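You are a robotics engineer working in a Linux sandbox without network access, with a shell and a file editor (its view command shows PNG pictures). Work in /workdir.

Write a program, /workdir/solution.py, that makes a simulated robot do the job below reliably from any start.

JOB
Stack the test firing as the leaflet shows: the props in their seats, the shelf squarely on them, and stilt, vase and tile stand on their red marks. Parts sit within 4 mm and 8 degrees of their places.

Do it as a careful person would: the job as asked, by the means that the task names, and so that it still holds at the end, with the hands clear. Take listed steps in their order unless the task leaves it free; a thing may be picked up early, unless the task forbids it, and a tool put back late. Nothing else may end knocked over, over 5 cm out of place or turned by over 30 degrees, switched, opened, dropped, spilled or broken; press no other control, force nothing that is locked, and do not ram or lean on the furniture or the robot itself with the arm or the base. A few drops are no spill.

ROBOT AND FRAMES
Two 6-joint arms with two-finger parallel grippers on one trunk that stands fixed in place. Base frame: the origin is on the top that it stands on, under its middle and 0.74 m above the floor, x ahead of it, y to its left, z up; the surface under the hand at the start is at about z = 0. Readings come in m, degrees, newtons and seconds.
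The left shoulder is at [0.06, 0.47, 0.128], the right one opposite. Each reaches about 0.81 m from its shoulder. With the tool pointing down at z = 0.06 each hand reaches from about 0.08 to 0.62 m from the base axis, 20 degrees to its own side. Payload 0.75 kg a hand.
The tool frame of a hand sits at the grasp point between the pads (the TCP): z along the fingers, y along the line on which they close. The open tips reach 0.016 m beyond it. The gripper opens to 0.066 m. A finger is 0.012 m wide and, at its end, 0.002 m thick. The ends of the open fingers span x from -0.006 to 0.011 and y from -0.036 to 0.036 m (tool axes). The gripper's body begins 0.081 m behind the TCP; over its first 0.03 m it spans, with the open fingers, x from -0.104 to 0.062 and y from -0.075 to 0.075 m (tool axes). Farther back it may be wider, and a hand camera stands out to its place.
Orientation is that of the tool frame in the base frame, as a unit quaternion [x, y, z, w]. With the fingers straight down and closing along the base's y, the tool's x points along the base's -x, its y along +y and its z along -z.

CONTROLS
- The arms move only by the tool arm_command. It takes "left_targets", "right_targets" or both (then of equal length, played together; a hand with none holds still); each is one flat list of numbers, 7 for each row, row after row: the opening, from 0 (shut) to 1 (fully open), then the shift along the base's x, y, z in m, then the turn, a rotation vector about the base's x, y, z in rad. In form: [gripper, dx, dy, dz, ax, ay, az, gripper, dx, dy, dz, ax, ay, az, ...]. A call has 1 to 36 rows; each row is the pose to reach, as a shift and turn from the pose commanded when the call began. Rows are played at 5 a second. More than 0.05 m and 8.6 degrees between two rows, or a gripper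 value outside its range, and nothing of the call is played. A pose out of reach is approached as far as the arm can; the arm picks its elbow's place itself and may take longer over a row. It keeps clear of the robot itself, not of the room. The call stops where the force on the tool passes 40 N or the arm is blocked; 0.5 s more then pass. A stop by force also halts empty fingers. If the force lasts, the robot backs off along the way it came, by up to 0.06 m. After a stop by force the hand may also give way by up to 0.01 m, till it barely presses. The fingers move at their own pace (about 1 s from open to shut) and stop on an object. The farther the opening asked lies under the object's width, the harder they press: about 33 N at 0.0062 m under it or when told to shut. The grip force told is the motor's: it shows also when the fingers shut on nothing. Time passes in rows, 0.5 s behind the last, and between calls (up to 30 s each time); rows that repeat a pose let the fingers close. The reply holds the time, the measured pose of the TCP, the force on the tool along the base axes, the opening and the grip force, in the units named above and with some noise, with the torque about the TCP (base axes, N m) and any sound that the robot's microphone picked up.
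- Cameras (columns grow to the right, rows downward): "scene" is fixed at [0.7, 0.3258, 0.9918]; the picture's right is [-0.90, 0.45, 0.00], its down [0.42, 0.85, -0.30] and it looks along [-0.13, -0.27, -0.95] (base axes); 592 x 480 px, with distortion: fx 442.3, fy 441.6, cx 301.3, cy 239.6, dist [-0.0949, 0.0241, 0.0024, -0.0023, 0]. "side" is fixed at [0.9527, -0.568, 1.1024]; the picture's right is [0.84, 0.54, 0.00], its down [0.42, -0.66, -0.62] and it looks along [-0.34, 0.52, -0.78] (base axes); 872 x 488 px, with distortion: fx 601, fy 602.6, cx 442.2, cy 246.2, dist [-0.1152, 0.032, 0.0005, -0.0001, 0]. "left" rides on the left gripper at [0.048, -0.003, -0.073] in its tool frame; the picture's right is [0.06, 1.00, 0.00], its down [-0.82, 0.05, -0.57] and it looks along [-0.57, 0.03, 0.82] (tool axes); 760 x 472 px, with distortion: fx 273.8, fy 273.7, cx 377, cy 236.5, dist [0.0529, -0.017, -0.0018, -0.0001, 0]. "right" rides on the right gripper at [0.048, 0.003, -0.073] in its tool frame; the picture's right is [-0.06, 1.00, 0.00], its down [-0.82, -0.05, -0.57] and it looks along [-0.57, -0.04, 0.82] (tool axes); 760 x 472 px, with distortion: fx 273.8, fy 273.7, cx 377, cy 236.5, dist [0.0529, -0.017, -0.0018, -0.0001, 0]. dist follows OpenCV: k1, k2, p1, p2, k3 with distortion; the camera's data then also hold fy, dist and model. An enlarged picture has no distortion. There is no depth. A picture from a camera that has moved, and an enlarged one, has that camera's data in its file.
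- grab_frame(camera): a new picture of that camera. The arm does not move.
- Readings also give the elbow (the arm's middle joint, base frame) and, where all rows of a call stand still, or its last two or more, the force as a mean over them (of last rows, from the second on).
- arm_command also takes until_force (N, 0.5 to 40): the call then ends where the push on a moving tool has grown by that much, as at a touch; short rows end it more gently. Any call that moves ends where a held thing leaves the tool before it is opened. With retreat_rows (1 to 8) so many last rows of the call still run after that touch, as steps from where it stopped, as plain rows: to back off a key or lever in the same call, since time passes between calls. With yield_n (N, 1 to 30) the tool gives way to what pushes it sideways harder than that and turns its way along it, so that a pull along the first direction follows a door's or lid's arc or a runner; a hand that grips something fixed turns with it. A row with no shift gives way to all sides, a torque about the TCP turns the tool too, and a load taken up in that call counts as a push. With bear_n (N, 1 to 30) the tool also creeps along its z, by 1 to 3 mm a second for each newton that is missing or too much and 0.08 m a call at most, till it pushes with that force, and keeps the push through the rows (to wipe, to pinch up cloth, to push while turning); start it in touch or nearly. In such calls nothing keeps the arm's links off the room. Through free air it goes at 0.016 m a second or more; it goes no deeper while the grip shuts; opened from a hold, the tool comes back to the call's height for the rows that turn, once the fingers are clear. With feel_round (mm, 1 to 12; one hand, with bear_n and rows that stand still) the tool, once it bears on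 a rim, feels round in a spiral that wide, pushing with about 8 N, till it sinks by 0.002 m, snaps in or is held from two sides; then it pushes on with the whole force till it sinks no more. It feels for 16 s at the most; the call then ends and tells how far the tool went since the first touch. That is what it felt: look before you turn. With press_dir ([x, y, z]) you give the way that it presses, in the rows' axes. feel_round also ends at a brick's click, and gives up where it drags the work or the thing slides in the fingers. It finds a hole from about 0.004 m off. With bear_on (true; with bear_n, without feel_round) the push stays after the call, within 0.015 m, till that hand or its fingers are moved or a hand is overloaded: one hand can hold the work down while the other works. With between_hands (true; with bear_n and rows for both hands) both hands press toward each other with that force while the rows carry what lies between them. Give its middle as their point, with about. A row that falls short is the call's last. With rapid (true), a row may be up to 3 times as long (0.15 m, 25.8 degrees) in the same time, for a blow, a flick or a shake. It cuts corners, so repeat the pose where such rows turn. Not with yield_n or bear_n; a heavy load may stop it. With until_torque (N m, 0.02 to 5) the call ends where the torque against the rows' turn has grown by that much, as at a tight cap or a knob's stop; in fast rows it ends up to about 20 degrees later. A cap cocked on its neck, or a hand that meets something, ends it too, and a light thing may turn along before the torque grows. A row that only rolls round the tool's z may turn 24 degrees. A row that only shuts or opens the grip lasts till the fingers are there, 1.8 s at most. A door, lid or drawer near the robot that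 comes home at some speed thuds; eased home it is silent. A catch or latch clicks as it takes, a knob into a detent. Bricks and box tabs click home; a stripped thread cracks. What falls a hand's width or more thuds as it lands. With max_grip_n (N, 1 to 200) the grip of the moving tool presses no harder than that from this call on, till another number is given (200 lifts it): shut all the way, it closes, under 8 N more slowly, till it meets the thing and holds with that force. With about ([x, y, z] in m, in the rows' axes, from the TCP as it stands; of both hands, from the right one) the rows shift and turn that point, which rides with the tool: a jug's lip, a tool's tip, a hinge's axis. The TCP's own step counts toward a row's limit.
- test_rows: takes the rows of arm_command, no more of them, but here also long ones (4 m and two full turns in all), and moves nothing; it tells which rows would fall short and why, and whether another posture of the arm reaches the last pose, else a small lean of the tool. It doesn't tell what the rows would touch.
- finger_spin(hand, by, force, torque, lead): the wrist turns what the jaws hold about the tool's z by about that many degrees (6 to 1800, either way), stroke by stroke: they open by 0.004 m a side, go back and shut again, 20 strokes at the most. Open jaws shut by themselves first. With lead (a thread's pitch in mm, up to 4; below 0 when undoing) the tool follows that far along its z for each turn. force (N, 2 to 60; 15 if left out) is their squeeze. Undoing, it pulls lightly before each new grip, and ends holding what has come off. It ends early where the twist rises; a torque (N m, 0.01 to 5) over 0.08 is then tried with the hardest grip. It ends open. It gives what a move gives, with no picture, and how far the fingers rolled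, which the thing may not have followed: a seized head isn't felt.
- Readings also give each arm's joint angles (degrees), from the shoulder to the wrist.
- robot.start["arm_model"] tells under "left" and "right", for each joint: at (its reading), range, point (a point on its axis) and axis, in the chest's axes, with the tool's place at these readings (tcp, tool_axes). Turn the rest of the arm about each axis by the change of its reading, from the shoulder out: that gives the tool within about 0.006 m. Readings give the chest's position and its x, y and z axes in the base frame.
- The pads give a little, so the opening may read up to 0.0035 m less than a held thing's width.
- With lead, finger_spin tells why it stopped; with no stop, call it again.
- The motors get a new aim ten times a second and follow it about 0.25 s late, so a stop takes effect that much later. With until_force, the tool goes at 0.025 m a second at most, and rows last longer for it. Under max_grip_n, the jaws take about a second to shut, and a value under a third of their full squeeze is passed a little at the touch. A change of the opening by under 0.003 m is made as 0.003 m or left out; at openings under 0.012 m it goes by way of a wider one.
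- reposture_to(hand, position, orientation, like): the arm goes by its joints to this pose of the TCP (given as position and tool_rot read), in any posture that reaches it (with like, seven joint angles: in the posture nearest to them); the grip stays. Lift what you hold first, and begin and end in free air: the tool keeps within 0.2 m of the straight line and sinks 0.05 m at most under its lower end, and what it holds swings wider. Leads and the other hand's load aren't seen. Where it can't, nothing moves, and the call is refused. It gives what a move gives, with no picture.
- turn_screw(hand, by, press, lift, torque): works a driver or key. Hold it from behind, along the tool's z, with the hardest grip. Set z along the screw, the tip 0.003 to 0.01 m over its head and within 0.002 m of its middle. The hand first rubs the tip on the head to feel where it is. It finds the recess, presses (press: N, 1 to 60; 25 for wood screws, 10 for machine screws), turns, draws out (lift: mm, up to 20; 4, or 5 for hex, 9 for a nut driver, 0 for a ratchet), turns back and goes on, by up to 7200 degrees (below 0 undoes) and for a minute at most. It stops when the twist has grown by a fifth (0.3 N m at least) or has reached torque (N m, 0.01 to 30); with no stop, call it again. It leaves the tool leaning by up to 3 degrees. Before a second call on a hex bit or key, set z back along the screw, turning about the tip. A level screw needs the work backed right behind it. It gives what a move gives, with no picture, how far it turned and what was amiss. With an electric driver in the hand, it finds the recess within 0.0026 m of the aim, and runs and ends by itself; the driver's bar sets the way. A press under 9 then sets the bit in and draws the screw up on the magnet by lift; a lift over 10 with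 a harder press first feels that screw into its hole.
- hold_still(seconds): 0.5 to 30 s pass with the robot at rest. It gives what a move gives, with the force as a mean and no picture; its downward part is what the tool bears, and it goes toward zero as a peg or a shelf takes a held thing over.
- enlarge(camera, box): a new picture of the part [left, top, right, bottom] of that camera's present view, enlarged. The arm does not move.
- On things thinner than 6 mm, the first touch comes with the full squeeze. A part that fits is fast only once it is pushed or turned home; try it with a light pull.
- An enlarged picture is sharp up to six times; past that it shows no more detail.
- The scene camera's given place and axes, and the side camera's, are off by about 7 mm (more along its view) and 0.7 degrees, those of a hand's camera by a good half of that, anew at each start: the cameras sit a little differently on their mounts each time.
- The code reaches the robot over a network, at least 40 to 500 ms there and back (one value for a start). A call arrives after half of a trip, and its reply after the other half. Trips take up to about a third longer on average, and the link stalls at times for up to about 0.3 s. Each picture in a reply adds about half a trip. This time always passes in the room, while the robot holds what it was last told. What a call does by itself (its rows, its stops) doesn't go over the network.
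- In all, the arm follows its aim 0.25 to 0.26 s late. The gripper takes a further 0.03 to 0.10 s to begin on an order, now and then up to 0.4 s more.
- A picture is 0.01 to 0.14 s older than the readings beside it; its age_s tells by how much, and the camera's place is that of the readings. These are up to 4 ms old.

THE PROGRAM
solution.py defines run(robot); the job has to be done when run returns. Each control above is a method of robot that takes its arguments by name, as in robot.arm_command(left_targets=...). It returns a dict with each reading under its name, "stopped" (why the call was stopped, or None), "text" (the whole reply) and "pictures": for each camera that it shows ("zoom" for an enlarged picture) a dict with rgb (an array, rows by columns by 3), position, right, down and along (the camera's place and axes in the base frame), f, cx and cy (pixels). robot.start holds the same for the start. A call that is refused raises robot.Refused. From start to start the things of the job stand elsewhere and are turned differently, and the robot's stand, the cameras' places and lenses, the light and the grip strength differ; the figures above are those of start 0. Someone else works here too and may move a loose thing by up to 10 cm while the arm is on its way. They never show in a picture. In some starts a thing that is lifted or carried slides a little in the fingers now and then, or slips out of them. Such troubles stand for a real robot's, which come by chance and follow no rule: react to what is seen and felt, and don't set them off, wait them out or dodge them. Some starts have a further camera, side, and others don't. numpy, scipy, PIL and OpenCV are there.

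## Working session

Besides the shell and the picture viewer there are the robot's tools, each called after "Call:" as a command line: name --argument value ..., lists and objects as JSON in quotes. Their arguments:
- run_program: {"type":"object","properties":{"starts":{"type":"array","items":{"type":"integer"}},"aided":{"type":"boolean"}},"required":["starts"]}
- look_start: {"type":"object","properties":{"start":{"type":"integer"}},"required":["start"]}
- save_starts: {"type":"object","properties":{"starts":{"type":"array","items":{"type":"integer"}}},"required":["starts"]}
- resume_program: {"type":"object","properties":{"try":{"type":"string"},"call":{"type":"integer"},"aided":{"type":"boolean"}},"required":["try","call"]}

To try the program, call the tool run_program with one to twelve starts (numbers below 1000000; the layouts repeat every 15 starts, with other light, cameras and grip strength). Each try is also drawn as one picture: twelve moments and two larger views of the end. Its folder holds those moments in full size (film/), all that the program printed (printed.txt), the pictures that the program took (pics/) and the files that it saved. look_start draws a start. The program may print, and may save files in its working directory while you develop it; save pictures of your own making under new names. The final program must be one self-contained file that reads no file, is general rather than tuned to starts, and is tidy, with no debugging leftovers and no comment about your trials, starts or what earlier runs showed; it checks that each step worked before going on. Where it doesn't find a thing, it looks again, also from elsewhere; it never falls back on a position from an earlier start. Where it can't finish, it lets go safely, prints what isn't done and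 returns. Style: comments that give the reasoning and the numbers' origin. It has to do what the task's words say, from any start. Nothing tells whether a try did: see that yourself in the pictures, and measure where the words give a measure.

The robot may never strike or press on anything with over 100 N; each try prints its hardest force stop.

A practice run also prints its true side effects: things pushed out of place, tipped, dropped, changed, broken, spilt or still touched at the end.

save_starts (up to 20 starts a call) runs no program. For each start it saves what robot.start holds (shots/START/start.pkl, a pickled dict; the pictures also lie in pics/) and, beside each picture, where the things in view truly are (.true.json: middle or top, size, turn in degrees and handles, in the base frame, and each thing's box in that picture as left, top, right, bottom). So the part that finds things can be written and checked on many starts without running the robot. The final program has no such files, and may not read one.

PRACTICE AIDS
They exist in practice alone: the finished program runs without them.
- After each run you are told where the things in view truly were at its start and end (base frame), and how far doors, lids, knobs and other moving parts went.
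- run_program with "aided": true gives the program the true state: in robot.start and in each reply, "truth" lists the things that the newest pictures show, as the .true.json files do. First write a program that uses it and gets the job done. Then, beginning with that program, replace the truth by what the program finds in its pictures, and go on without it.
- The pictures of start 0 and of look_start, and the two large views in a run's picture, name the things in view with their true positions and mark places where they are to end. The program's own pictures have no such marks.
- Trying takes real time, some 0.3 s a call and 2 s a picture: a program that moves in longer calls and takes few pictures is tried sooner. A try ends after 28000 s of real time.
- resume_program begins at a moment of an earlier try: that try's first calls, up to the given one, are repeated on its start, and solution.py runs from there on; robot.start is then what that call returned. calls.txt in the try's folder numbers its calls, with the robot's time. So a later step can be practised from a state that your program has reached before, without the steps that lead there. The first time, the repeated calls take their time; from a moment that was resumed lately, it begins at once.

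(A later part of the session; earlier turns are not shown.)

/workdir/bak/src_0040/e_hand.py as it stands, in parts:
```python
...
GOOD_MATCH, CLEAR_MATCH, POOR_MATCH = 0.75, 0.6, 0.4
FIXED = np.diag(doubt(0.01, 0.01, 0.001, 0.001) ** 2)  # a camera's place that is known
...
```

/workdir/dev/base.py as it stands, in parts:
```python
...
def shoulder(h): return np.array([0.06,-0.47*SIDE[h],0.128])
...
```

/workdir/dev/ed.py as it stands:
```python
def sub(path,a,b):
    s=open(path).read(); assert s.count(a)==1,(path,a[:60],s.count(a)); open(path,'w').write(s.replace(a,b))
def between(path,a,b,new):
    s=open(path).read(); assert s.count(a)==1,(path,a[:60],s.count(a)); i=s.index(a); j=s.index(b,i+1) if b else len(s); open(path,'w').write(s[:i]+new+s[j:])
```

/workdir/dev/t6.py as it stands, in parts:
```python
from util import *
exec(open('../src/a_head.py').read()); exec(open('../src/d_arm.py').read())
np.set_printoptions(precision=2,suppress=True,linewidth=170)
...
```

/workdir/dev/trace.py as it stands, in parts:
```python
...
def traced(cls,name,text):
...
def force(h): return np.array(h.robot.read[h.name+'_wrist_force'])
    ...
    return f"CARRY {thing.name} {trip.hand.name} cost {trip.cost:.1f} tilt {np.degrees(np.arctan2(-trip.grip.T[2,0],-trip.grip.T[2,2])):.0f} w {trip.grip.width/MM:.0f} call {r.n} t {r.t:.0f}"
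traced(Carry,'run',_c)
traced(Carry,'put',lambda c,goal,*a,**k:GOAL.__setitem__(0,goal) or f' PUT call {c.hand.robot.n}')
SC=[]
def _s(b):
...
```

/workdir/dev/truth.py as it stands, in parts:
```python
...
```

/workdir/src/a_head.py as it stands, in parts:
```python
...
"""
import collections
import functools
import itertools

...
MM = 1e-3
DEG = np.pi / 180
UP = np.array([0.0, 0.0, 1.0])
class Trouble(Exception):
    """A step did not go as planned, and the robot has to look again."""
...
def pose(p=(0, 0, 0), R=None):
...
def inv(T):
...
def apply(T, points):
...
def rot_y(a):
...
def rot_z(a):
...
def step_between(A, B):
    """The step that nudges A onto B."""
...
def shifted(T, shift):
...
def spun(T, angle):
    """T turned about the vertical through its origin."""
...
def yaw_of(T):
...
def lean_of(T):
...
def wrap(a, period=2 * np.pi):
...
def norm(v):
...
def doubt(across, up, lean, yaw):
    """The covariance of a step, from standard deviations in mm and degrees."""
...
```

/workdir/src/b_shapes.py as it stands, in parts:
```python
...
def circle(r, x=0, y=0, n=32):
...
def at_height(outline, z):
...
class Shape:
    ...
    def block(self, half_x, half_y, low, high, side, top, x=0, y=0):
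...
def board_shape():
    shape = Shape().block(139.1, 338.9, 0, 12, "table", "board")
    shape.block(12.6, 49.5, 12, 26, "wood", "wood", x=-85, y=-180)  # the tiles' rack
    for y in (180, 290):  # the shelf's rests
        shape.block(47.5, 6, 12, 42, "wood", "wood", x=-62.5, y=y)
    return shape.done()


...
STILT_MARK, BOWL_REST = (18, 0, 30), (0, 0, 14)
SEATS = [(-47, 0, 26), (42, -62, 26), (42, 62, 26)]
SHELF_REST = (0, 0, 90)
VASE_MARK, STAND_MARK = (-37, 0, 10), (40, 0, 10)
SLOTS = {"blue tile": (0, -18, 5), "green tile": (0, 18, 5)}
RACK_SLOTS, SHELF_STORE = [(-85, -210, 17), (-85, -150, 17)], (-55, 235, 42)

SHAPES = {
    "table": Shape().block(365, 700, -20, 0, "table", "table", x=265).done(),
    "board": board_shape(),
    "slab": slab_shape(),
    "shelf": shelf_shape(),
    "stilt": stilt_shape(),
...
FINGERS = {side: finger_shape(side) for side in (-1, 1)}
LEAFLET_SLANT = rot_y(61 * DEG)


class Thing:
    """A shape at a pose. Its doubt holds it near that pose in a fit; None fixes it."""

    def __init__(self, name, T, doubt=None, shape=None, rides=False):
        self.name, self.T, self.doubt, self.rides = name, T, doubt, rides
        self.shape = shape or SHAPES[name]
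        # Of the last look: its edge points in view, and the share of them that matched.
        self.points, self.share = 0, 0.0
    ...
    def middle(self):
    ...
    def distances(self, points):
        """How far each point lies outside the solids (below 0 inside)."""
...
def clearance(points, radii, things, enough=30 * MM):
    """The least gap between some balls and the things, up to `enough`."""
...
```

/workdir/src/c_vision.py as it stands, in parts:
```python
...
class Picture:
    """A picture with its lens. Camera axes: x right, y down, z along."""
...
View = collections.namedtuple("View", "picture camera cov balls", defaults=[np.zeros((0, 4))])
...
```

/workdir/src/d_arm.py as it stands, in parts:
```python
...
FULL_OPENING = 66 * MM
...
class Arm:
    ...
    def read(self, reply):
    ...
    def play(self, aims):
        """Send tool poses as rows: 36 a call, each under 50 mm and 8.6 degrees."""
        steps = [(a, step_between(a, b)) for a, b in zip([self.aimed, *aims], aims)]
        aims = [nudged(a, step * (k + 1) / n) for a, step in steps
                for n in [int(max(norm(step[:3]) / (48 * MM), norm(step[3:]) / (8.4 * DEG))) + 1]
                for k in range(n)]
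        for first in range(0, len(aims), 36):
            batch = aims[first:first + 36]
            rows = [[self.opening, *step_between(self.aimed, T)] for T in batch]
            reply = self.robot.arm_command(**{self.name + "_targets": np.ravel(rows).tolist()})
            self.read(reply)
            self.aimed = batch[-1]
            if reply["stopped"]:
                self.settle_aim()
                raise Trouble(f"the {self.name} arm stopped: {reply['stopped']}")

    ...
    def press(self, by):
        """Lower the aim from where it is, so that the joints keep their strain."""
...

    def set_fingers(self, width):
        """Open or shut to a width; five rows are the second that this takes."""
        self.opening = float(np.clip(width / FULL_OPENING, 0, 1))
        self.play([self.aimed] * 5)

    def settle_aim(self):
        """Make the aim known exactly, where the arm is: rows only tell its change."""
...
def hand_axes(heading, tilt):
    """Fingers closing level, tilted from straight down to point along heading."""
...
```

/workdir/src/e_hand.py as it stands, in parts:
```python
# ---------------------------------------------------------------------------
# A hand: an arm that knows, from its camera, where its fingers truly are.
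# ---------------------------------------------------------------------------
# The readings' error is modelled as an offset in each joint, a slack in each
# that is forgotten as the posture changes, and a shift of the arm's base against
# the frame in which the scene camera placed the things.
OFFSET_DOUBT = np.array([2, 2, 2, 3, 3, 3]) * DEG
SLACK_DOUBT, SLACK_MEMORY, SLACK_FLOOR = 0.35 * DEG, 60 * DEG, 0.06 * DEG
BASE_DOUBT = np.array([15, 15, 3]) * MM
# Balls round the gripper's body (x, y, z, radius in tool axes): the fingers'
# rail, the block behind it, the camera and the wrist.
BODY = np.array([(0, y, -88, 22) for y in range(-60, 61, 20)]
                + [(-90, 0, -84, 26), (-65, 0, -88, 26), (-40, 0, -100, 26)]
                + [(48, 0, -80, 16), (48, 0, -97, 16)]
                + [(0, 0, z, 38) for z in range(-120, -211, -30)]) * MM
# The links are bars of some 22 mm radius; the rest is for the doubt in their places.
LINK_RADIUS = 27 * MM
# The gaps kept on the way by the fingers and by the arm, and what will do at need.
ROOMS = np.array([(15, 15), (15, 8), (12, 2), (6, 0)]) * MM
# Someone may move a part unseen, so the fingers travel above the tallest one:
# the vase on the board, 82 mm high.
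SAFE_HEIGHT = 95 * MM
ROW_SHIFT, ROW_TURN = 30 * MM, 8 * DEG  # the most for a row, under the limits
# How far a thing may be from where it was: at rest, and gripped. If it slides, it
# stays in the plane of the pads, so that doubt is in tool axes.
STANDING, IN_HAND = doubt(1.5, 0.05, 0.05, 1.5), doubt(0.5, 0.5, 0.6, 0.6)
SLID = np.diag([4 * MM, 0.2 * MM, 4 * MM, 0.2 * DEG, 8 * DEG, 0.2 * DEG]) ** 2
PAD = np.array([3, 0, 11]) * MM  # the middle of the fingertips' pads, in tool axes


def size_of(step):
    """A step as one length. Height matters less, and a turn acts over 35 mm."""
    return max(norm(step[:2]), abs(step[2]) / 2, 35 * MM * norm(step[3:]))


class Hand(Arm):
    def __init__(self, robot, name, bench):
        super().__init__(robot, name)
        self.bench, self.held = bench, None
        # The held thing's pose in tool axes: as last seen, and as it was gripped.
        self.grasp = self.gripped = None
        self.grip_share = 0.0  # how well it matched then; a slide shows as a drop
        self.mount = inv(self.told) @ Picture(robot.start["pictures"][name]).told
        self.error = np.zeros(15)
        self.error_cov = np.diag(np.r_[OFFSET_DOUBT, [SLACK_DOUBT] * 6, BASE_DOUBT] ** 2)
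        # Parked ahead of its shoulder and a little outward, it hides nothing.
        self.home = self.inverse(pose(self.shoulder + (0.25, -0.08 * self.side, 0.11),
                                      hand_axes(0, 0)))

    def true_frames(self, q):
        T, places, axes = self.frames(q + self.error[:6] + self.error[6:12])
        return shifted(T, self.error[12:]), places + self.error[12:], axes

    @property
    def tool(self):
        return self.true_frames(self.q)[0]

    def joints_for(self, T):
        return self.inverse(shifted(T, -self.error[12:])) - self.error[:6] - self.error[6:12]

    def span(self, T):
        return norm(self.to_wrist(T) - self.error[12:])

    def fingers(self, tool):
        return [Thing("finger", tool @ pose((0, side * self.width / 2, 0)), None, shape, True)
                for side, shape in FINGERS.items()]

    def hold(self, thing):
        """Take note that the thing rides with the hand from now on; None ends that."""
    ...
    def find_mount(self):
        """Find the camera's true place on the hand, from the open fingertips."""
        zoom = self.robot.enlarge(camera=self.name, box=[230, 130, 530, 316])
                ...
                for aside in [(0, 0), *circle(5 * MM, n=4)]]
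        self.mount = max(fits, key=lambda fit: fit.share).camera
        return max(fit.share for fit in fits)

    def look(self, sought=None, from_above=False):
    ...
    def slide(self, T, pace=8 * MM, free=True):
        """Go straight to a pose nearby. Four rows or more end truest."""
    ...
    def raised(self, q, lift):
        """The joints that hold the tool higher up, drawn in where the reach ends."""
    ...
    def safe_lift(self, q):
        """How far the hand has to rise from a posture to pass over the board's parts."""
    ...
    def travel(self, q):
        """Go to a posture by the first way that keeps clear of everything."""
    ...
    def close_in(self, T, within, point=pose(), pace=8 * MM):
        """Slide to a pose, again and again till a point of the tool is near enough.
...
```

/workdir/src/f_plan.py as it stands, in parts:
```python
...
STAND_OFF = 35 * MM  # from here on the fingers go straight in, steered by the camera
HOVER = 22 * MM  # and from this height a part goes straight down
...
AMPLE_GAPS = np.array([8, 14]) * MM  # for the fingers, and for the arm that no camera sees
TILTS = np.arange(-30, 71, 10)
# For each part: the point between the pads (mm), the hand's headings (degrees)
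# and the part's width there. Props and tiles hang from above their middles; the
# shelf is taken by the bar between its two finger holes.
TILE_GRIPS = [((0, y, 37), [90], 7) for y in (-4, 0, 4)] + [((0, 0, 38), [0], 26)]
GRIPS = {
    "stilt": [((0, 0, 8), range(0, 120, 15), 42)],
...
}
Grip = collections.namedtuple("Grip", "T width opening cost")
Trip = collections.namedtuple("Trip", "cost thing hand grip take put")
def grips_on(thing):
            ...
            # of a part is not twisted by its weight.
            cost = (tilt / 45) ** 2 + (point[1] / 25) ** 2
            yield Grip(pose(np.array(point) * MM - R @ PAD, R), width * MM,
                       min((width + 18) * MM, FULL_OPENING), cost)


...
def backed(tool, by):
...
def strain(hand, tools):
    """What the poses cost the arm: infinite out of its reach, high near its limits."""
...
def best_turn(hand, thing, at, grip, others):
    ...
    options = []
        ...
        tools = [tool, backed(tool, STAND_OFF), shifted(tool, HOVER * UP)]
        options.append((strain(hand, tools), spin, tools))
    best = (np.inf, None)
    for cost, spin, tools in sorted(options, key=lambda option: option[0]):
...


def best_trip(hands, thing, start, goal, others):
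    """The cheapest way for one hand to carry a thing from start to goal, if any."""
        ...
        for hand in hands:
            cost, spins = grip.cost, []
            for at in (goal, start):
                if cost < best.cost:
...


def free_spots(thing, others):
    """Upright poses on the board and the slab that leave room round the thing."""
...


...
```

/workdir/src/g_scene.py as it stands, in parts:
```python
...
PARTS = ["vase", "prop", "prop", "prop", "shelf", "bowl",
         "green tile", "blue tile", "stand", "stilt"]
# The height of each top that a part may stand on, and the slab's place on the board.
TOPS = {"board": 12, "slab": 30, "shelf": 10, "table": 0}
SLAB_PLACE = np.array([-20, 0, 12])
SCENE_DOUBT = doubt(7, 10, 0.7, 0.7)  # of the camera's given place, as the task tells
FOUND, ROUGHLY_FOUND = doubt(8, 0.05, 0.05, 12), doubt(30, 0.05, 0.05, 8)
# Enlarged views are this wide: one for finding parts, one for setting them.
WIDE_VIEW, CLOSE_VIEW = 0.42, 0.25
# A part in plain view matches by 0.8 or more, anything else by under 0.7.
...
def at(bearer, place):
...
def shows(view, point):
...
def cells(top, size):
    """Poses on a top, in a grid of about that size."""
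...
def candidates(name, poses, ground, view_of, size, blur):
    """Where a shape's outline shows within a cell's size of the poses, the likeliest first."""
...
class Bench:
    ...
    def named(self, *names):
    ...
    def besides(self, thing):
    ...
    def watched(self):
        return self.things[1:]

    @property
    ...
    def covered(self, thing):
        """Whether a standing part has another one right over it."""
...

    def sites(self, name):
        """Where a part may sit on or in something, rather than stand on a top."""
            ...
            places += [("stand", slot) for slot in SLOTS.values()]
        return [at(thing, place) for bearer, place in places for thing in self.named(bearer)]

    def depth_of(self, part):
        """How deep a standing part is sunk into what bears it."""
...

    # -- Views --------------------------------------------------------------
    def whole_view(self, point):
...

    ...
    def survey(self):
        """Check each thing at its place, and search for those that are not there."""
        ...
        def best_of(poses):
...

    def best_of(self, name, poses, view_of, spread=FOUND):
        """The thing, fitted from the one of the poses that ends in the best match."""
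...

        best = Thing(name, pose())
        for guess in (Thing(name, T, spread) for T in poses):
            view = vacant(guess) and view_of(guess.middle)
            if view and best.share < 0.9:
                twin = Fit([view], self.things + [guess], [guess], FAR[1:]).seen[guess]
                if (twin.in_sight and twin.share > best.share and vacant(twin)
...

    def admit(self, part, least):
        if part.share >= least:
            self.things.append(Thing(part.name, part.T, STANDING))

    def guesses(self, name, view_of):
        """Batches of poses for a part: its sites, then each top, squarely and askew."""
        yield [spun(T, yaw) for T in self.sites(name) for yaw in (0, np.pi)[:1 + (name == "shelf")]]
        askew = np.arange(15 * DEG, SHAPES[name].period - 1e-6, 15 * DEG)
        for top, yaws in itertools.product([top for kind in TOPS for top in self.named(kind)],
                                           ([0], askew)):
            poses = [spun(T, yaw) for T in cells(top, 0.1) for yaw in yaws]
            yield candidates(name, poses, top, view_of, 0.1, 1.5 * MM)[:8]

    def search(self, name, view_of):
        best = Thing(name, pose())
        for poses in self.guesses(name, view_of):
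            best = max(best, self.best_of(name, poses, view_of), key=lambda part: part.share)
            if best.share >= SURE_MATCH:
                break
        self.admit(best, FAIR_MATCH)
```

```bash
cd /workdir; python - <<'E'
exec(open('dev/ed.py').read())
sub('src/a_head.py','import collections\n','import collections\nimport contextlib\n')
p='src/b_shapes.py'
sub(p,'block(139.1, 338.9,','block(138.8, 338.9,')
sub(p,'block(12.6, 49.5, 12, 26,','block(12.8, 49.5, 12, 25.7,')
sub(p,'''LEAFLET_SLANT = rot_y(61 * DEG)
''','''LEAFLET_SLANT = rot_y(61 * DEG)
# The lean of the tall parts once they have fallen over. The vase lies on its shoulder.
FALLEN = {"prop": 90, "vase": 100, "blue tile": 90, "green tile": 90}


def fallen(name):
    """The pose of a part that lies with its middle over the origin."""
    shape, R = SHAPES[name], rot_y(FALLEN[name] * DEG)
    return pose((*-(R @ shape.middle)[:2], -(shape.points @ R[2]).min()), R)
''')
sub(p,'''    @property
    def p(self):''','''    @property
    def upright(self):
        return lean_of(self.T) < 45 * DEG

    @property
    def p(self):''')

p='src/d_arm.py'
sub(p,'''            reply = self.robot.arm_command(**{self.name + "_targets": np.ravel(rows).tolist()})
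''','''            try:
                reply = self.robot.arm_command(**{self.name + "_targets": np.ravel(rows).tolist()})
            except self.robot.Refused as refusal:
                raise Trouble(f"the {self.name} arm refused a move: {refusal}") from refusal
''')
sub(p,'''    def set_fingers(self, width):''','''    def sink_till_touch(self):
        """Go straight down till the tool trails by more than friction accounts for."""
        top = self.told[2, 3]
        for drop in np.arange(4, 200, 4) * MM:
            self.press(4 * MM)
            if drop - (top - self.told[2, 3]) > 14 * MM:
                return

    def set_fingers(self, width):''')

p='src/e_hand.py'
sub(p,'''STANDING, IN_HAND = doubt(1.5, 0.05, 0.05, 1.5), doubt(0.5, 0.5, 0.6, 0.6)
''','''STANDING, LYING = doubt(1.5, 0.05, 0.05, 1.5), doubt(1.5, 0.7, 2, 2)
IN_HAND = doubt(0.5, 0.5, 0.6, 0.6)
''')
sub(p,'''        self.mount = inv(self.told) @ Picture(robot.start["pictures"][name]).told
''','''        self.failures = collections.Counter()  # of each grip
        self.mount = inv(self.told) @ Picture(robot.start["pictures"][name]).told
        self.mount_share = 0.0
''')
sub(p,'''        self.mount = max(fits, key=lambda fit: fit.share).camera
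        return max(fit.share for fit in fits)
''','''        fit = max(fits, key=lambda fit: fit.share)
        if fit.share > max(self.mount_share, POOR_MATCH):
            self.mount, self.mount_share = fit.camera, fit.share
''')

p='src/f_plan.py'
sub(p,'TILTS = np.arange(-30, 71, 10)','TILTS = range(-30, 91, 10)')
sub(p,'''# shelf is taken by the bar between its two finger holes.
TILE_GRIPS = [((0, y, 37), [90], 7) for y in (-4, 0, 4)] + [((0, 0, 38), [0], 26)]
''','''# shelf is taken by the bar between its two finger holes. A tile that lies flat
# is nipped by its edges, with the fingertips short of the top under it.
TILE_GRIPS = ([((0, y, 37), [90], 7) for y in (-4, 0, 4)]
              + [((x, 0, 38), [0], 26) for x in (0, -4)])
''')
sub(p,'''Grip = collections.namedtuple("Grip", "T width opening cost")''','''Grip = collections.namedtuple("Grip", "key T width opening cost")''')
sub(p,'''            cost = (tilt / 45) ** 2 + (point[1] / 25) ** 2
            yield Grip(pose(np.array(point) * MM - R @ PAD, R), width * MM,
                       min((width + 18) * MM, FULL_OPENING), cost)
''','''            cost = (tilt / 45) ** 2 + (point[1] / 25) ** 2 + (point[0] / 4) ** 2
            yield Grip((thing.name, point, heading, tilt), pose(np.array(point) * MM - R @ PAD, R),
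                       width * MM, min((width + 18) * MM, FULL_OPENING), cost)
''')
sub(p,'''        options.append((strain(hand, tools), spin, tools))
''','''        # The fingers have to close level, which is not a given on a part that lies.
        if abs(tool[2, 1]) < np.sin(12 * DEG) and tool[2, 2] < np.sin(5 * DEG):
            options.append((strain(hand, tools) + 3 * abs(tool[2, 1]), spin, tools))
''')
sub(p,'''            cost, spins = grip.cost, []
''','''            cost, spins = grip.cost + 0.5 * hand.failures[grip.key] ** 2, []
''')
between(p,'def free_spots(thing, others):',None,'''def free_spots(thing, tops, others):
    """Upright poses on the tops that leave room round the thing, and miss the seats."""
    reach = norm(thing.shape.points[:, :2]).max()
    foot = at_height(circle(reach + 15 * MM, n=12), 4 * MM)
    spots = []
    for top in tops:
        half = top.shape.high[:2] - reach - 10 * MM
        for xy in itertools.product(*(np.arange(-h, h, 15 * MM) for h in half)):
            T = top.T @ pose((*xy, TOPS[top.name] * MM))
            to_seat = norm(np.array(SEATS)[:, :2] * MM - xy).min() if top.name == "slab" else np.inf
            if (to_seat > reach + 20 * MM and clearance(apply(T, foot), 0, others) > 0
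                    and clearance(apply(T, [(0, 0, reach + 21 * MM)]), reach, others) > 20 * MM):
                spots.append(T)
    return spots


def best_relay(hands, thing, spots, goal, others):
    """(cost, first trip, spot) for putting a thing down, and taking it on to a goal, if any.

    Spots between the arms come first, as both can reach them; then those near the thing.
    """
    def farthest(spot):
        return max(norm(spot[:2, 3] - hand.shoulder[:2]) for hand in hands)

    best = (np.inf, None, None)
    for order in (farthest, lambda spot: norm(spot[:3, 3] - thing.p)):
        for spot in sorted(spots, key=order)[:24:1 + 2 * (len(spots) > 8)]:
            first = best_trip(hands, thing, thing.T, spot, others)
            cost = first.cost
            if cost < best[0] and goal is not None:
                cost += best_trip(hands, thing, spot, goal, others).cost
            best = min(best, (cost, first, spot), key=lambda option: option[0])
        if best[0] < EASY_TRIP:
            break
    return best
''')
sub(p,'''TILTS = range(''','''EASY_TRIP = 4.0  # costs up to this one leave room and reach to spare
TILTS = range(''')

p='src/g_scene.py'
sub(p,'''# The height of each top that a part may stand on, and the slab's place on the board.
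TOPS = {"board": 12, "slab": 30, "shelf": 10, "table": 0}
SLAB_PLACE = np.array([-20, 0, 12])
''','')
sub('src/b_shapes.py','''RACK_SLOTS, SHELF_STORE =''','''# The height of each top that a part may stand on, and the places on the board.
TOPS = {"board": 12, "slab": 30, "shelf": 10, "table": 0}
SLAB_PLACE = np.array([-20, 0, 12])
RACK_SLOTS, SHELF_STORE =''')
sub(p,'''FOUND, ROUGHLY_FOUND = doubt(8, 0.05, 0.05, 12), doubt(30, 0.05, 0.05, 8)
''','''FOUND, ROUGHLY_FOUND = doubt(8, 0.05, 0.05, 12), doubt(30, 0.05, 0.05, 8)
FOUND_LYING = doubt(8, 1, 4, 12)
''')
sub(p,'''        return self.things[1:]
''','''        """The things whose shapes and places are known well enough to steer by."""
        return self.named("board", "slab", *PARTS)
''')
between(p,'    def depth_of(self, part):','    # -- Views ---','''    def depth_at(self, T, part):
        """How deep a part at a pose is sunk into what bears it."""
        line = T[:3, 3] + np.outer(np.arange(0.5, 20) * MM, UP)
        return MM * sum(clearance(point[None], 0, self.besides(part)) < 0 for point in line)

    def spots_for(self, part, *tops):
        """Where a part can be put down for a while; tiles and shelf have their own places."""
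        if part.name not in ("shelf", *SLOTS):
            return free_spots(part, self.named(*tops), self.besides(part))
        others = [other for other in self.named(*PARTS) if other is not part]
        return [T for T in self.sites(part.name, "board")
                if clearance(apply(T, part.shape.skin), 0, others) > 0]

''')
sub(p,'''    def sites(self, name):''','''    def sites(self, name, *bearers):''')
sub(p,'''        return [at(thing, place) for bearer, place in places for thing in self.named(bearer)]
''','''        return [at(thing, place) for bearer, place in places for thing in self.named(bearer)
                if bearer in bearers or not bearers]
''')
sub(p,'''    def best_of(self, name, poses, view_of, spread=FOUND):''','''    def best_of(self, name, poses, view_of, spread=None):''')
sub(p,'''        for guess in (Thing(name, T, spread) for T in poses):
''','''        for guess in (Thing(name, T, spread) for T in poses):
            if spread is None:
                guess.doubt = FOUND if guess.upright else FOUND_LYING
''')
sub(p,'''Thing(part.name, part.T, STANDING))''','''Thing(part.name, part.T, STANDING if part.upright else LYING))''')
between(p,'    def guesses(self, name, view_of):','    def search(self','''    def guesses(self, name, view_of):
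        """Batches of poses for a part: its sites; then on each top square, askew or fallen."""
        def rests_on(top, T):
            foot = np.r_[Thing(name, T).middle[:2], at(top, (0, 0, TOPS[top.name]))[2, 3]]
            return (top.distances([foot - MM * UP]) < 0
                    and clearance((foot + MM * UP)[None], 0, self.named(*TOPS)) > 0)

        yield [spun(T, yaw) for T in self.sites(name) for yaw in (0, np.pi)[:1 + (name == "shelf")]]
        turns = [pose(R=rot_z(yaw * DEG)) for yaw in range(0, 360, 15)]
        stances = [turns[:1], turns[1:round(SHAPES[name].period / (15 * DEG))],
                   [T @ fallen(name) for T in turns if name in FALLEN]]
        for tops in (self.named("board", "slab", "shelf"), self.named("table")):
            for batch, top in itertools.product(stances, tops):
                poses = [T @ stance for T in cells(top, 0.1) for stance in batch]
                found = candidates(name, poses, top, view_of, 0.1, 1.5 * MM)
                yield [T for T in found if rests_on(top, T)][:8]

''')
open('src/h_job.py','w').write('''# ---------------------------------------------------------------------------
# Carrying a part from one place to another.
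# ---------------------------------------------------------------------------
LET_GO = doubt(2, 1.5, 2.5, 2.5)  # how far a part may move as the fingers open
LEVEL = np.array([1, 1, 0, 1, 1, 1])  # leaves the height out of a step
SHALLOW = 6 * MM  # a recess less deep than this is within the doubt of a seen height
# If a part misses its recess though it looks well aimed, the aim itself is a little off.
ASIDES = np.r_[np.zeros((3, 2)), circle(1.2, n=4)[[1, 3, 0, 2]], circle(2.2, n=4)[[1, 3, 0, 2]]] * MM


def rested(thing, goal):
    """The thing's pose at the goal's height and lean, turned as near to it as looks the same."""
    period = thing.shape.period
    off = wrap(yaw_of(thing.T @ inv(goal)), period) if period else 0
    return pose((*thing.p[:2], goal[2, 3]), rot_z(off) @ goal[:3, :3])


class Carry:
    """One part's trip in one hand. Goals are functions, as they move with what is seen.

    A wary carry is given up as soon as any other part is missed at its place.
    """

    def __init__(self, trip, wary):
        self.trip, self.wary = trip, wary
        self.hand, self.thing, self.grip = trip.hand, trip.thing, trip.grip
        self.bench, self.start = self.hand.bench, trip.thing.T

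    def run(self, goal, proper=None):
        """Carry the part to its goal, or failing that, back to where it was."""
        def as_held(place):
            return place and (lambda: place() @ self.trip.put @ inv(self.trip.take))

        try:
            self.take()
            self.put(as_held(goal), as_held(proper))
        except Trouble:
            self.hand.failures[self.grip.key] += 1
            self.give_back()
            raise

    @property
    def gripping(self):
        # The pads give, so a held thing reads up to 3.5 mm under its width.
        return -5 * MM < self.hand.width - self.grip.width < 3 * MM

    def check_grip(self):
        if not self.gripping:
            raise Trouble(f"the {self.thing.name} is not between the fingers")

    def check_others(self):
        for other in self.bench.named(*PARTS):
            if self.wary and other.gone and not (other.rides or self.bench.covered(other)):
                raise Trouble(f"the {other.name} is not where it was")

    # -- Taking -------------------------------------------------------------
    def take(self):
        hand, thing, grip = self.hand, self.thing, self.grip

        def target(back):
            return backed(thing.T @ self.trip.take @ grip.T, back)

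        def look():
            hand.look(thing)
            if not thing.in_sight:
                raise Trouble(f"the {thing.name} is not where it was")
            self.check_others()

        hand.set_fingers(grip.opening)
        near = hand.joints_for(target(STAND_OFF))
        if hand.safe_lift(near) > 15 * MM:
            hand.travel(hand.raised(near, hand.safe_lift(near)))
            hand.look()
            self.check_others()
        hand.travel(hand.joints_for(target(STAND_OFF)))
        look()
        hand.close_in(target(STAND_OFF), 3 * MM)
        way_back = hand.tool
        try:
            hand.close_in(target(12 * MM), 2 * MM)
            look()
            hand.close_in(target(0), 1.2 * MM)
            hand.set_fingers(0)
            self.check_grip()
            # The fingers have centred it. It still rests on its top, which fixes its pose best.
            across = hand.tool[:3, 1] * (1, 1, 0)
            thing.T = shifted(thing.T, across * (across @ (hand.tool - target(0))[:3, 3]))
            look()
        except Trouble:
            hand.set_fingers(grip.opening)
            hand.slide(way_back)
            raise
        self.start = thing.T
        hand.hold(thing)
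        hand.slide(shifted(hand.tool, HOVER * UP))
        self.check_grip()

    # -- Putting ------------------------------------------------------------
    def over(self, goal, height):
        """The tool's pose that holds the part at a height over a goal."""
        return shifted(goal(), height * UP) @ inv(self.hand.grasp)

    def miss(self, goal):
        """Look, and tell how far the held part is from a goal."""
        self.check_grip()
        self.hand.look(from_above=True)
        self.check_others()
        return step_between(goal(), self.thing.T)

    def lower(self, goal, aim, enough, aside=(0, 0)):
        """Go down toward a height, and a little farther if friction leaves the part too high."""
        self.hand.slide(shifted(self.over(goal, aim), (*aside, 0)), 4 * MM, free=False)
        if self.thing.p[2] - goal()[2, 3] > enough:
            self.hand.press(2.5 * MM)

    def line_up(self, goal, depth):
        """Hover well aimed. Each try ends with a way down, so the joints' friction is alike."""
        for _ in range(6):
            self.hand.slide(self.over(goal, depth + 7 * MM))
            if size_of(self.miss(goal) * LEVEL) < 1.5 * MM:
                return
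            self.hand.slide(self.over(goal, depth + 15 * MM))
        raise Trouble(f"the {self.thing.name} cannot be lined up with its place")

    def touch_down(self, goal, depth):
        """Lower the part again and again, till it is seen to be at its place or in its recess.

        A prop that is let go on the rim of its seat falls over, and its height is
        seen too roughly to tell. So it first touches the rim on purpose, and counts
        as seated only when both it and the hand have come clearly lower than there.
        """
        hand, lead, touches = self.hand, np.zeros(2), []
        asides = [3 * MM * hand.tool[:2, 1]] * int(0 < depth < SHALLOW) + list(ASIDES * (depth > 0))
        aim = depth - 4 * MM if depth else -2.5 * MM
        for count, aside in enumerate(asides):
            self.line_up(goal, depth)
            self.lower(goal, aim, max(aim, 0) + 1 * MM, aside + lead)
            miss, heights = self.miss(goal), np.array([hand.tool[2, 3], self.thing.p[2]])
            if not depth:
                done = miss[2] < 3 * MM and size_of(miss * LEVEL) < (1.3 + 0.3 * count) * MM
            elif depth < SHALLOW:
                done = any((before - heights).min() > 0.6 * depth for before in touches[-4:])
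            else:
                done = miss[2] < depth - 3 * MM
            if done:
                return
            touches.append(heights)
            lead -= np.clip(0.5 * (miss[:2] - aside), -1 * MM, 1 * MM)
            hand.slide(self.over(goal, depth + 15 * MM))
        raise Trouble(f"the {self.thing.name} does not go to its place")

    def put(self, goal, proper=None):
        """Set the part at a goal. A bearer that gives way is led back to the `proper` one."""
        hand, depth = self.hand, self.bench.depth_at(goal(), self.thing)
        hand.travel(hand.joints_for(self.over(goal, max(HOVER, depth + 15 * MM))))
        self.miss(goal)
        self.touch_down(goal, depth)
        for _ in range(4 * int(depth >= SHALLOW)):
            # A tile hangs just over its slot's floor, so that it cannot press the stand fast.
            self.lower(proper or goal, 2 * MM, 4.5 * MM)
            self.miss(goal)
            if not proper or norm(step_between(goal(), proper())[:2]) < 1.4 * MM:
                break
        self.let_go(goal())

    def let_go(self, goal):
        hand, thing = self.hand, self.thing
        hand.set_fingers(self.grip.opening)
        hand.hold(None)
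        thing.T, thing.doubt = rested(thing, goal), LET_GO
        try:
            hand.slide(backed(hand.tool, STAND_OFF))
            hand.look(thing)
        finally:
            thing.T = rested(thing, goal)
            thing.doubt = STANDING if thing.upright else LYING

    def give_back(self):
        """Free the hand: put the part back, or at least set it down. One that fell is sought anew."""
        hand, self.wary = self.hand, False
        for _ in range(2):
            with contextlib.suppress(Trouble):
                if hand.held and self.gripping:
                    hand.slide(shifted(hand.tool, HOVER * UP))
                    self.put(lambda: self.start)
        if hand.held:
            with contextlib.suppress(Trouble):
                if hand.width > 2 * MM:
                    hand.sink_till_touch()
            hand.hold(None)
            self.bench.things.remove(self.thing)
            hand.set_fingers(self.grip.opening)
            hand.slide(backed(hand.tool, STAND_OFF))


# ---------------------------------------------------------------------------
# The job.
# ---------------------------------------------------------------------------
Step = collections.namedtuple("Step", "name bearer place")
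# The seat that lies across the bowl from the props is filled first, while the
# other two still leave room for the hand; the same goes for the farther slot.
STEPS = [Step("stilt", "slab", STILT_MARK),
         Step("bowl", "stilt", BOWL_REST),
         *[Step("prop", "slab", SEATS[k]) for k in (2, 0, 1)],
         Step("shelf", "slab", SHELF_REST),
         Step("vase", "shelf", VASE_MARK),
         Step("stand", "shelf", STAND_MARK),
         *[Step(name, "stand", SLOTS[name]) for name in ("green tile", "blue tile")]]
# The task allows 4 mm and 8 degrees; the pictures may err by a quarter of that.
ALLOWED, AIMED_AT = (4 * MM, 8 * DEG), (2.8 * MM, 6 * DEG)
RELAY_COST = 1.0  # of putting a part down on its way, on top of the two trips
MOST_TRIES = 10  # at any one step


class Job:
    def __init__(self, robot):
        self.bench = Bench(robot)
        self.hands = [Hand(robot, name, self.bench) for name in ("left", "right")]
        self.unprepared, self.tries = list(self.hands), collections.Counter()

    def run(self):
        """Look at everything, do the first step that is not done, and so on."""
        step = None
        while self.tries[step] < MOST_TRIES:
            try:
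                step = None
                self.take_stock()
                step = next(iter(self.steps_left()), None)
                if not step:
                    return
                self.do(step)
            except Trouble as trouble:
                print(f"Looking again, since {trouble}.")
            self.tries[step] += 1
        with contextlib.suppress(Trouble):
            self.take_stock()
        for step in self.steps_left():
            print(f"Not done: the {step.name} on the {step.bearer}.")

    # -- What is done -------------------------------------------------------
    def goal(self, step):
        return at(self.bench.named(step.bearer)[0], step.place)

    def at_goal(self, step, tolerance=ALLOWED):
        """The part that sits at a step's goal, if there is one."""
        for part in self.bench.named(step.name) if self.bench.named(step.bearer) else []:
            goal = self.goal(step)
            askew = abs(step_between(goal, rested(part, goal))[5])
            if part.upright and norm(part.p - goal[:3, 3]) < tolerance[0] and askew < tolerance[1]:
                return part
        return None

    def steps_left(self):
        """A step is held to the stricter limit at first, and till the next one is done."""
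        return [step for step, later in itertools.zip_longest(STEPS, STEPS[1:])
                for settled in [self.tries[step] >= 4 or later and self.at_goal(later)]
                if not self.at_goal(step, ALLOWED if settled else AIMED_AT)]

    # -- Looking ------------------------------------------------------------
    def take_stock(self):
        for hand in self.hands:
            if norm(hand.q - hand.home) > 0.1:
                hand.travel(hand.home)
        self.bench.survey()
        while self.unprepared:
            hand = self.unprepared[0]
            hand.settle_aim()
            hand.find_mount()
            self.look_round(hand)
            self.unprepared.remove(hand)

    def look_round(self, hand):
        """From well above, a hand learns its errors and looks for missing parts."""
        x, y = self.bench.named("board")[0].p[0], hand.shoulder[1] / 2
        for place, tilt in (((x, y * 1.3, 0.21), -10), ((x + 0.04, y * 0.9, 0.17), 0)):
            hand.travel(hand.joints_for(pose(place, hand_axes(0, tilt * DEG))))
            if hand.mount_share < CLEAR_MATCH:
                hand.find_mount()
            fit = hand.look()
            view = View(fit.views[0].picture, fit.camera, FIXED)
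            for name in self.bench.missing:
                self.bench.search(name, lambda point: view if shows(view, point) else None)
        hand.travel(hand.home)

    def parts_for(self, step):
        """The parts that a step can use, sought with the hands' cameras too if need be."""
        placed = [self.at_goal(other) for other in STEPS if other != step]
        for hand in [None, *self.hands]:
            if hand:
                self.look_round(hand)
            parts = [part for part in self.bench.named(step.name) if part not in placed]
            if parts:
                return parts
        raise Trouble(f"the {step.name} is nowhere in sight")

    # -- Doing --------------------------------------------------------------
    def do(self, step):
        """Make one trip toward a step: clear the way, bring the part nearer, or put it in place."""
        bench, goal, parts = self.bench, self.goal(step), self.parts_for(step)
        trip = min((best_trip(self.hands, part, part.T, goal, bench.besides(part)) for part in parts),
                   key=lambda trip: trip.cost)
        # A prop's seat leaves the least room for error, so there a hard trip is avoided sooner.
        hard = trip.cost > (RELAY_COST if step.name == "prop" else 2 * EASY_TRIP)
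        part = min(parts, key=lambda part: norm(part.p - goal[:3, 3])) if hard else trip.thing
        below = [self.at_goal(earlier) for earlier in STEPS[:STEPS.index(step)]]
        loose = [other for other in bench.named(*PARTS) if other not in below]
        first = first_to_move(part, [part.T, goal], loose)
        wary = not self.tries[step]
        if first is not part:
            _, trip, spot = best_relay(self.hands, first, bench.spots_for(first, "board"), None,
                                       bench.besides(first))
            if not spot is None:
                return Carry(trip, wary).run(lambda: spot)
            raise Trouble(f"neither hand can take the {first.name} out of the way")
        if hard:
            cost, relay, spot = best_relay(self.hands, part, bench.spots_for(part, "board", "slab"),
                                           goal, bench.besides(part))
            if cost + RELAY_COST < trip.cost:
                return Carry(relay, wary).run(lambda: spot)
        if not trip.hand:
            raise Trouble(f"neither hand can bring the {step.name} to its place")

        def proper():
            stand = at(bench.named("shelf")[0], STAND_MARK)
            return pose(apply(stand, np.array(step.place) * MM), self.goal(step)[:3, :3])

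        return Carry(trip, wary).run(lambda: self.goal(step), proper if step.name in SLOTS else None)


def first_to_move(part, poses, loose):
    """The part itself, or the topmost loose one that keeps it from leaving or taking the poses."""
    room = np.vstack([apply(shifted(T, lift * UP), part.shape.skin)
                      for T in poses for lift in (3 * MM, HOVER)])
    for other in sorted(loose, key=lambda other: -other.middle[2]):
        if other is not part and clearance(room, 0, [other]) < 0:
            higher = [thing for thing in loose if thing.middle[2] > other.middle[2]]
            return first_to_move(other, [other.T], higher)
    return part


def run(robot):
    Job(robot).run()
''')
E
grep -n "things\[1:3\]\|things\[:2\]\|things\[0\]" src/*.py
```

```text
src/g_scene.py:158:        fits = {id(view): Fit([view], self.things, self.things[1:3] + parts, NEAR)
src/g_scene.py:173:        self.camera, table = self.whole.told, self.things[0]
src/g_scene.py:198:        table, board = self.things[:2]
```

```bash
cd /workdir; python - <<'E'
exec(open('dev/ed.py').read())
sub('src/h_job.py',"            if not spot is None:\n","            if spot is not None:\n")
sub('dev/trace.py',"traced(Carry,'run',_c)","traced(Carry,'run',_c)\ntraced(Hand,'find_mount',lambda h:(lambda:f'  mount {h.name} {h.mount_share:.2f}'))\ntraced(Arm,'press',lambda h,by:(lambda z=h.told[2,3]:f'  press {(h.told[2,3]-z)/MM:.1f} Fz {force(h)[2]}'))")
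E
cat dev/t10.py | head -30; cat dev/t26.py; dev/mk.sh dev/truth.py dev/trace.py; python -m pyflakes solution.py 2>&1 | head
```

```text
exec(open('/workdir/dev/ld.py').read())
class R: start=_start
class B: pass
LF=pickle.load(open('/workdir/dev/leaflets.pkl','rb'))
def leaflet(cx,cy,yaw): return Thing('leaflet',pose((cx,cy,0),rot_z(yaw*DEG))@pose((0.0965,0,0),LEAFLET_SLANT))
hands=[Hand(R,n,B) for n in('left','right')]
def show(tr,t,start,goal,others):
    s=''
    for at,sp in ((start,tr.take),(goal,tr.put)):
        T=at@sp@tr.grip.T; q=tr.hand.joints_for(T)
        s+=f' | hd {np.degrees(np.arctan2(-T[0,1],T[1,1])):.0f} sp {tr.hand.span(T):.3f} gaps {(tr.hand.gaps(q,tr.grip.opening,others)/MM).round()}'
    print(t.name,tr.hand.name,round(tr.cost,1),'tilt',round(np.degrees(np.arctan2(-tr.grip.T[2,0],-tr.grip.T[2,2]))),'w',round(tr.grip.width/MM),s)
for st in map(int,sys.argv[1:]):
    W=true_world(-0.1*(st==10))+[leaflet(*LF[st])]; N={t.name:t for t in W}; props=[t for t in W if t.name=='prop']
    print('---',st)
    for t,b,o in [(N['stilt'],'slab',STILT_MARK),(N['bowl'],'stilt',BOWL_REST),(props[2],'slab',SEATS[2]),(props[1],'slab',SEATS[0]),(props[0],'slab',SEATS[1]),(N['shelf'],'slab',SHELF_REST),(N['vase'],'shelf',VASE_MARK),(N['stand'],'shelf',STAND_MARK),(N['green tile'],'stand',SLOTS['green tile']),(N['blue tile'],'stand',SLOTS['blue tile'])]:
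        goal=N[b].T@pose(np.array(o)*MM); t0=time.process_time()
        others=[x for x in W if x is not t]
        tr=best_trip(hands,t,t.T,goal,others)
        if tr.hand: show(tr,t,t.T,goal,others)
        else: print(t.name,'NONE',round(time.process_time()-t0,1))
        if t.name=='prop' and tr.cost>1:
            c,first,spot=best_relay(hands,t,goal,others); print('  relay',round(c,1),spot[:3,3],round(time.process_time()-t0,1))
            show(first,t,t.T,spot,others); show(best_trip(hands,t,spot,goal,others),t,spot,goal,others)
        t.T=goal
exec(open('/workdir/dev/ld.py').read()); exec(open('/workdir/dev/emu.py').read())
ref=pose((.435,.09,.012)); LK=[]
_F=Fit.__init__
def F(s,views,things,watched,*a,**k):
    _F(s,views,things,watched,*a,**k)
    if len(watched)==1: t=s.seen[watched[0]]; LK.append((t.name,t.share,t.share,t.points,t.p))
Fit.__init__=F
def margins(b):
    out=[]
    for n in dict.fromkeys(LOOSE):
        ts=b.named(n); L=[x for x in LK if x[0]==n]
        near=lambda x,t:norm(x[4]-t.p)<(0.03 if n=='leaflet' else 0.003)
        good=min([max([x[1] for x in L if near(x,t)],default=1) for t in ts],default=0); bad=max([x[1] for x in L if not any(near(x,t) for t in ts) and x[3]>=20],default=0)
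        out.append(f"{n[:3]} {good*100:.0f}/{bad*100:.0f}")
    return ' '.join(out)
for run in sys.argv[1:]:
    S=pickle.load(open(f'/workdir/runs/{run}/scenes.pkl','rb')); e=Emu(S[0]); b=Bench(e); t0=time.process_time(); LK.clear()
    try: b.survey()
    except Trouble as x: print(run,x); continue
    st=pickle.load(open(f"/workdir/shots/{int(run.split('start')[1])%15}/start.pkl",'rb'))
    lf=pickle.load(open('/workdir/dev/leaflets.pkl','rb'))
    L=[T for n,T in S[0]['things'] if n=='leaflet']; M=ref@inv(b.named('slab')[0].T)
    le=(step_between(L[0],M@b.named('leaflet')[0].T)/U)[[0,1,5]].round(0) if L and b.named('leaflet') else None
    print(run,'cpu %.0f z%d'%(time.process_time()-t0,e.n),'missing',b.missing,'leaf',le,compare(b,S[0]['truth'],ref),margins(b),flush=True)
    if os.environ.get('V'): print([(x[1].round(2),x[3],(x[4]/MM).round()) for x in LK if x[0]==os.environ['V']],[(t.p/MM).round() for t in b.named(os.environ['V'])])
python3.13: No module named pyflakes
```

Call:
run_program --starts '[20,23,29,36]' --aided true

```text
start 20: the program ran to its end; ended at 794 s after 476 calls; force stops 0; side effects: none; picture: runs/033_start20/film.png
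truly, at the start (base frame, m): kiln prop middle [0.54, -0.205, 0.044], turned 90.0 degrees; kiln prop middle [0.528, -0.143, 0.044], turned 90.0 degrees; kiln prop middle [0.54, -0.081, 0.044], turned 90.0 degrees; crown stilt middle [0.54, 0.25, 0.019], turned 90.0 degrees; glazed tea bowl middle [0.54, 0.345, 0.03], turned 90.0 degrees; slotted kiln shelf middle [0.4, 0.325, 0.047], turned 90.0 degrees; glazed bud vase middle [0.385, -0.2, 0.047], turned 90.0 degrees; tile stand middle [0.457, -0.11, 0.021], turned 90.0 degrees; dipped test tile middle [0.37, -0.06, 0.042], turned 90.0 degrees; dipped test tile middle [0.37, -0.12, 0.042], turned 90.0 degrees; test firing leaflet middle [0.168, 0.058, 0.133], turned 87.0 degrees; kiln floor slab middle [0.435, 0.09, 0.027], turned 90.0 degrees; kiln ware board middle [0.455, 0.09, 0.021], turned 90.0 degrees
truly, at the end (base frame, m): kiln prop middle [0.477, 0.028, 0.07], turned -179.0 degrees; kiln prop middle [0.387, 0.09, 0.07], turned 179.0 degrees; kiln prop middle [0.477, 0.153, 0.07], turned 172.0 degrees; crown stilt middle [0.454, 0.089, 0.049], turned -30.0 degrees; glazed tea bowl middle [0.454, 0.089, 0.074], turned 100.0 degrees; slotted kiln shelf middle [0.436, 0.09, 0.107], turned 90.0 degrees; glazed bud vase middle [0.4, 0.09, 0.147], turned 0.0 degrees; tile stand middle [0.476, 0.09, 0.121], turned 89.0 degrees; dipped test tile middle [0.476, 0.072, 0.142], turned 89.0 degrees; dipped test tile middle [0.476, 0.108, 0.142], turned 89.0 degrees
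looks 118 real 551 cpu 113

start 23: the program ran to its end; ended at 940 s after 501 calls; force stops 0; side effects: none; picture: runs/033_start23/film.png
truly, at the start (base frame, m): kiln prop middle [0.54, -0.205, 0.044], turned 90.0 degrees; kiln prop middle [0.528, -0.143, 0.044], turned 90.0 degrees; kiln prop middle [0.54, -0.081, 0.044], turned 90.0 degrees; crown stilt middle [0.54, 0.25, 0.019], turned 90.0 degrees; glazed tea bowl middle [0.54, 0.345, 0.03], turned 90.0 degrees; slotted kiln shelf middle [0.4, 0.325, 0.047], turned 90.0 degrees; glazed bud vase middle [0.385, -0.2, 0.047], turned 90.0 degrees; tile stand middle [0.457, -0.11, 0.021], turned 90.0 degrees; dipped test tile middle [0.37, -0.06, 0.042], turned 90.0 degrees; dipped test tile middle [0.37, -0.12, 0.042], turned 90.0 degrees; test firing leaflet middle [0.164, 0.157, 0.133], turned 91.0 degrees; kiln floor slab middle [0.435, 0.09, 0.027], turned 90.0 degrees; kiln ware board middle [0.455, 0.09, 0.021], turned 90.0 degrees
truly, at the end (base frame, m): kiln prop middle [0.477, 0.028, 0.07], turned 110.0 degrees; kiln prop middle [0.389, 0.089, 0.07], turned 172.0 degrees; kiln prop middle [0.477, 0.151, 0.07], turned -169.0 degrees; crown stilt middle [0.453, 0.089, 0.049], turned -150.0 degrees; glazed tea bowl middle [0.453, 0.089, 0.074], turned 21.0 degrees; slotted kiln shelf middle [0.435, 0.089, 0.107], turned 90.0 degrees; glazed bud vase middle [0.397, 0.089, 0.147], turned 1.0 degrees; tile stand middle [0.475, 0.089, 0.121], turned 90.0 degrees; dipped test tile middle [0.475, 0.071, 0.142], turned 89.0 degrees; dipped test tile middle [0.475, 0.107, 0.142], turned 90.0 degrees; test firing leaflet middle [0.164, 0.157, 0.133], turned 91.0 degrees
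looks 127 real 652 cpu 152

start 29: the program ran to its end; ended at 840 s after 481 calls; force stops 0; side effects: none; picture: runs/033_start29/film.png
truly, at the start (base frame, m): kiln prop middle [0.54, -0.205, 0.044], turned 90.0 degrees; kiln prop middle [0.528, -0.143, 0.044], turned 90.0 degrees; kiln prop middle [0.54, -0.081, 0.044], turned 90.0 degrees; crown stilt middle [0.54, 0.25, 0.019], turned 90.0 degrees; glazed tea bowl middle [0.54, 0.345, 0.03], turned 90.0 degrees; slotted kiln shelf middle [0.4, 0.325, 0.047], turned 90.0 degrees; glazed bud vase middle [0.385, -0.2, 0.047], turned 90.0 degrees; tile stand middle [0.457, -0.11, 0.021], turned 90.0 degrees; dipped test tile middle [0.37, -0.06, 0.042], turned 90.0 degrees; dipped test tile middle [0.37, -0.12, 0.042], turned 90.0 degrees; test firing leaflet middle [0.193, 0.155, 0.133], turned 88.0 degrees; kiln floor slab middle [0.435, 0.09, 0.027], turned 90.0 degrees; kiln ware board middle [0.455, 0.09, 0.021], turned 90.0 degrees
truly, at the end (base frame, m): kiln prop middle [0.389, 0.09, 0.07], turned 135.0 degrees; kiln prop middle [0.477, 0.028, 0.07], turned 120.0 degrees; kiln prop middle [0.477, 0.152, 0.07], turned -179.0 degrees; crown stilt middle [0.453, 0.091, 0.049], turned -30.0 degrees; glazed tea bowl middle [0.454, 0.09, 0.074], turned 1.0 degrees; slotted kiln shelf middle [0.435, 0.09, 0.107], turned 90.0 degrees; glazed bud vase middle [0.399, 0.089, 0.147], turned 130.0 degrees; tile stand middle [0.475, 0.092, 0.121], turned 90.0 degrees; dipped test tile middle [0.475, 0.074, 0.142], turned 90.0 degrees; dipped test tile middle [0.476, 0.11, 0.142], turned 90.0 degrees; test firing leaflet middle [0.193, 0.155, 0.133], turned 88.0 degrees
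Looking again, since the right arm stopped: stopped in row 7 (right hand): the held thing left the tool; the commanded pose is now the measured one.
looks 117 real 580 cpu 131

start 36: the program ran to its end; ended at 707 s after 346 calls; force stops 0; side effects: none; picture: runs/033_start36/film.png
truly, at the start (base frame, m): kiln prop middle [0.54, -0.205, 0.044], turned 90.0 degrees; kiln prop middle [0.528, -0.143, 0.044], turned 90.0 degrees; kiln prop middle [0.54, -0.081, 0.044], turned 90.0 degrees; crown stilt middle [0.54, 0.25, 0.019], turned 90.0 degrees; glazed tea bowl middle [0.54, 0.345, 0.03], turned 90.0 degrees; slotted kiln shelf middle [0.4, 0.325, 0.047], turned 90.0 degrees; glazed bud vase middle [0.385, -0.2, 0.047], turned 90.0 degrees; tile stand middle [0.457, -0.11, 0.021], turned 90.0 degrees; dipped test tile middle [0.37, -0.06, 0.042], turned 90.0 degrees; dipped test tile middle [0.37, -0.12, 0.042], turned 90.0 degrees; test firing leaflet middle [0.174, 0.041, 0.133], turned 85.0 degrees; kiln floor slab middle [0.435, 0.09, 0.027], turned 90.0 degrees; kiln ware board middle [0.455, 0.09, 0.021], turned 90.0 degrees
truly, at the end (base frame, m): kiln prop middle [0.54, -0.205, 0.044], turned 90.0 degrees; kiln prop middle [0.528, -0.143, 0.044], turned 90.0 degrees; kiln prop middle [0.54, -0.081, 0.044], turned 90.0 degrees; crown stilt middle [0.453, 0.089, 0.049], turned -28.0 degrees; glazed tea bowl middle [0.455, 0.086, 0.074], turned 137.0 degrees; slotted kiln shelf middle [0.4, 0.325, 0.047], turned 90.0 degrees; glazed bud vase middle [0.385, -0.2, 0.047], turned 90.0 degrees; tile stand middle [0.457, -0.11, 0.021], turned 90.0 degrees; dipped test tile middle [0.37, -0.06, 0.042], turned 90.0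 degrees; dipped test tile middle [0.37, -0.12, 0.042], turned 90.0 degrees
Looking again, since the bowl is not between the fingers.
Looking again, since the stilt is nowhere in sight.
Looking again, since the stilt is nowhere in sight.
Looking again, since the stilt is nowhere in sight.
Looking again, since the stilt is nowhere in sight.
Looking again, since the stilt is nowhere in sight.
Looking again, since the stilt is nowhere in sight.
Looking again, since the stilt is nowhere in sight.
Looking again, since the stilt is nowhere in sight.
Looking again, since the stilt is nowhere in sight.
Not done: the stilt on the slab.
Not done: the bowl on the stilt.
Not done: the prop on the slab.
Not done: the prop on the slab.
Not done: the prop on the slab.
Not done: the shelf on the slab.
Not done: the vase on the shelf.
Not done: the stand on the shelf.
Not done: the green tile on the stand.
Not done: the blue tile on the stand.
looks 52 real 570 cpu 251
```

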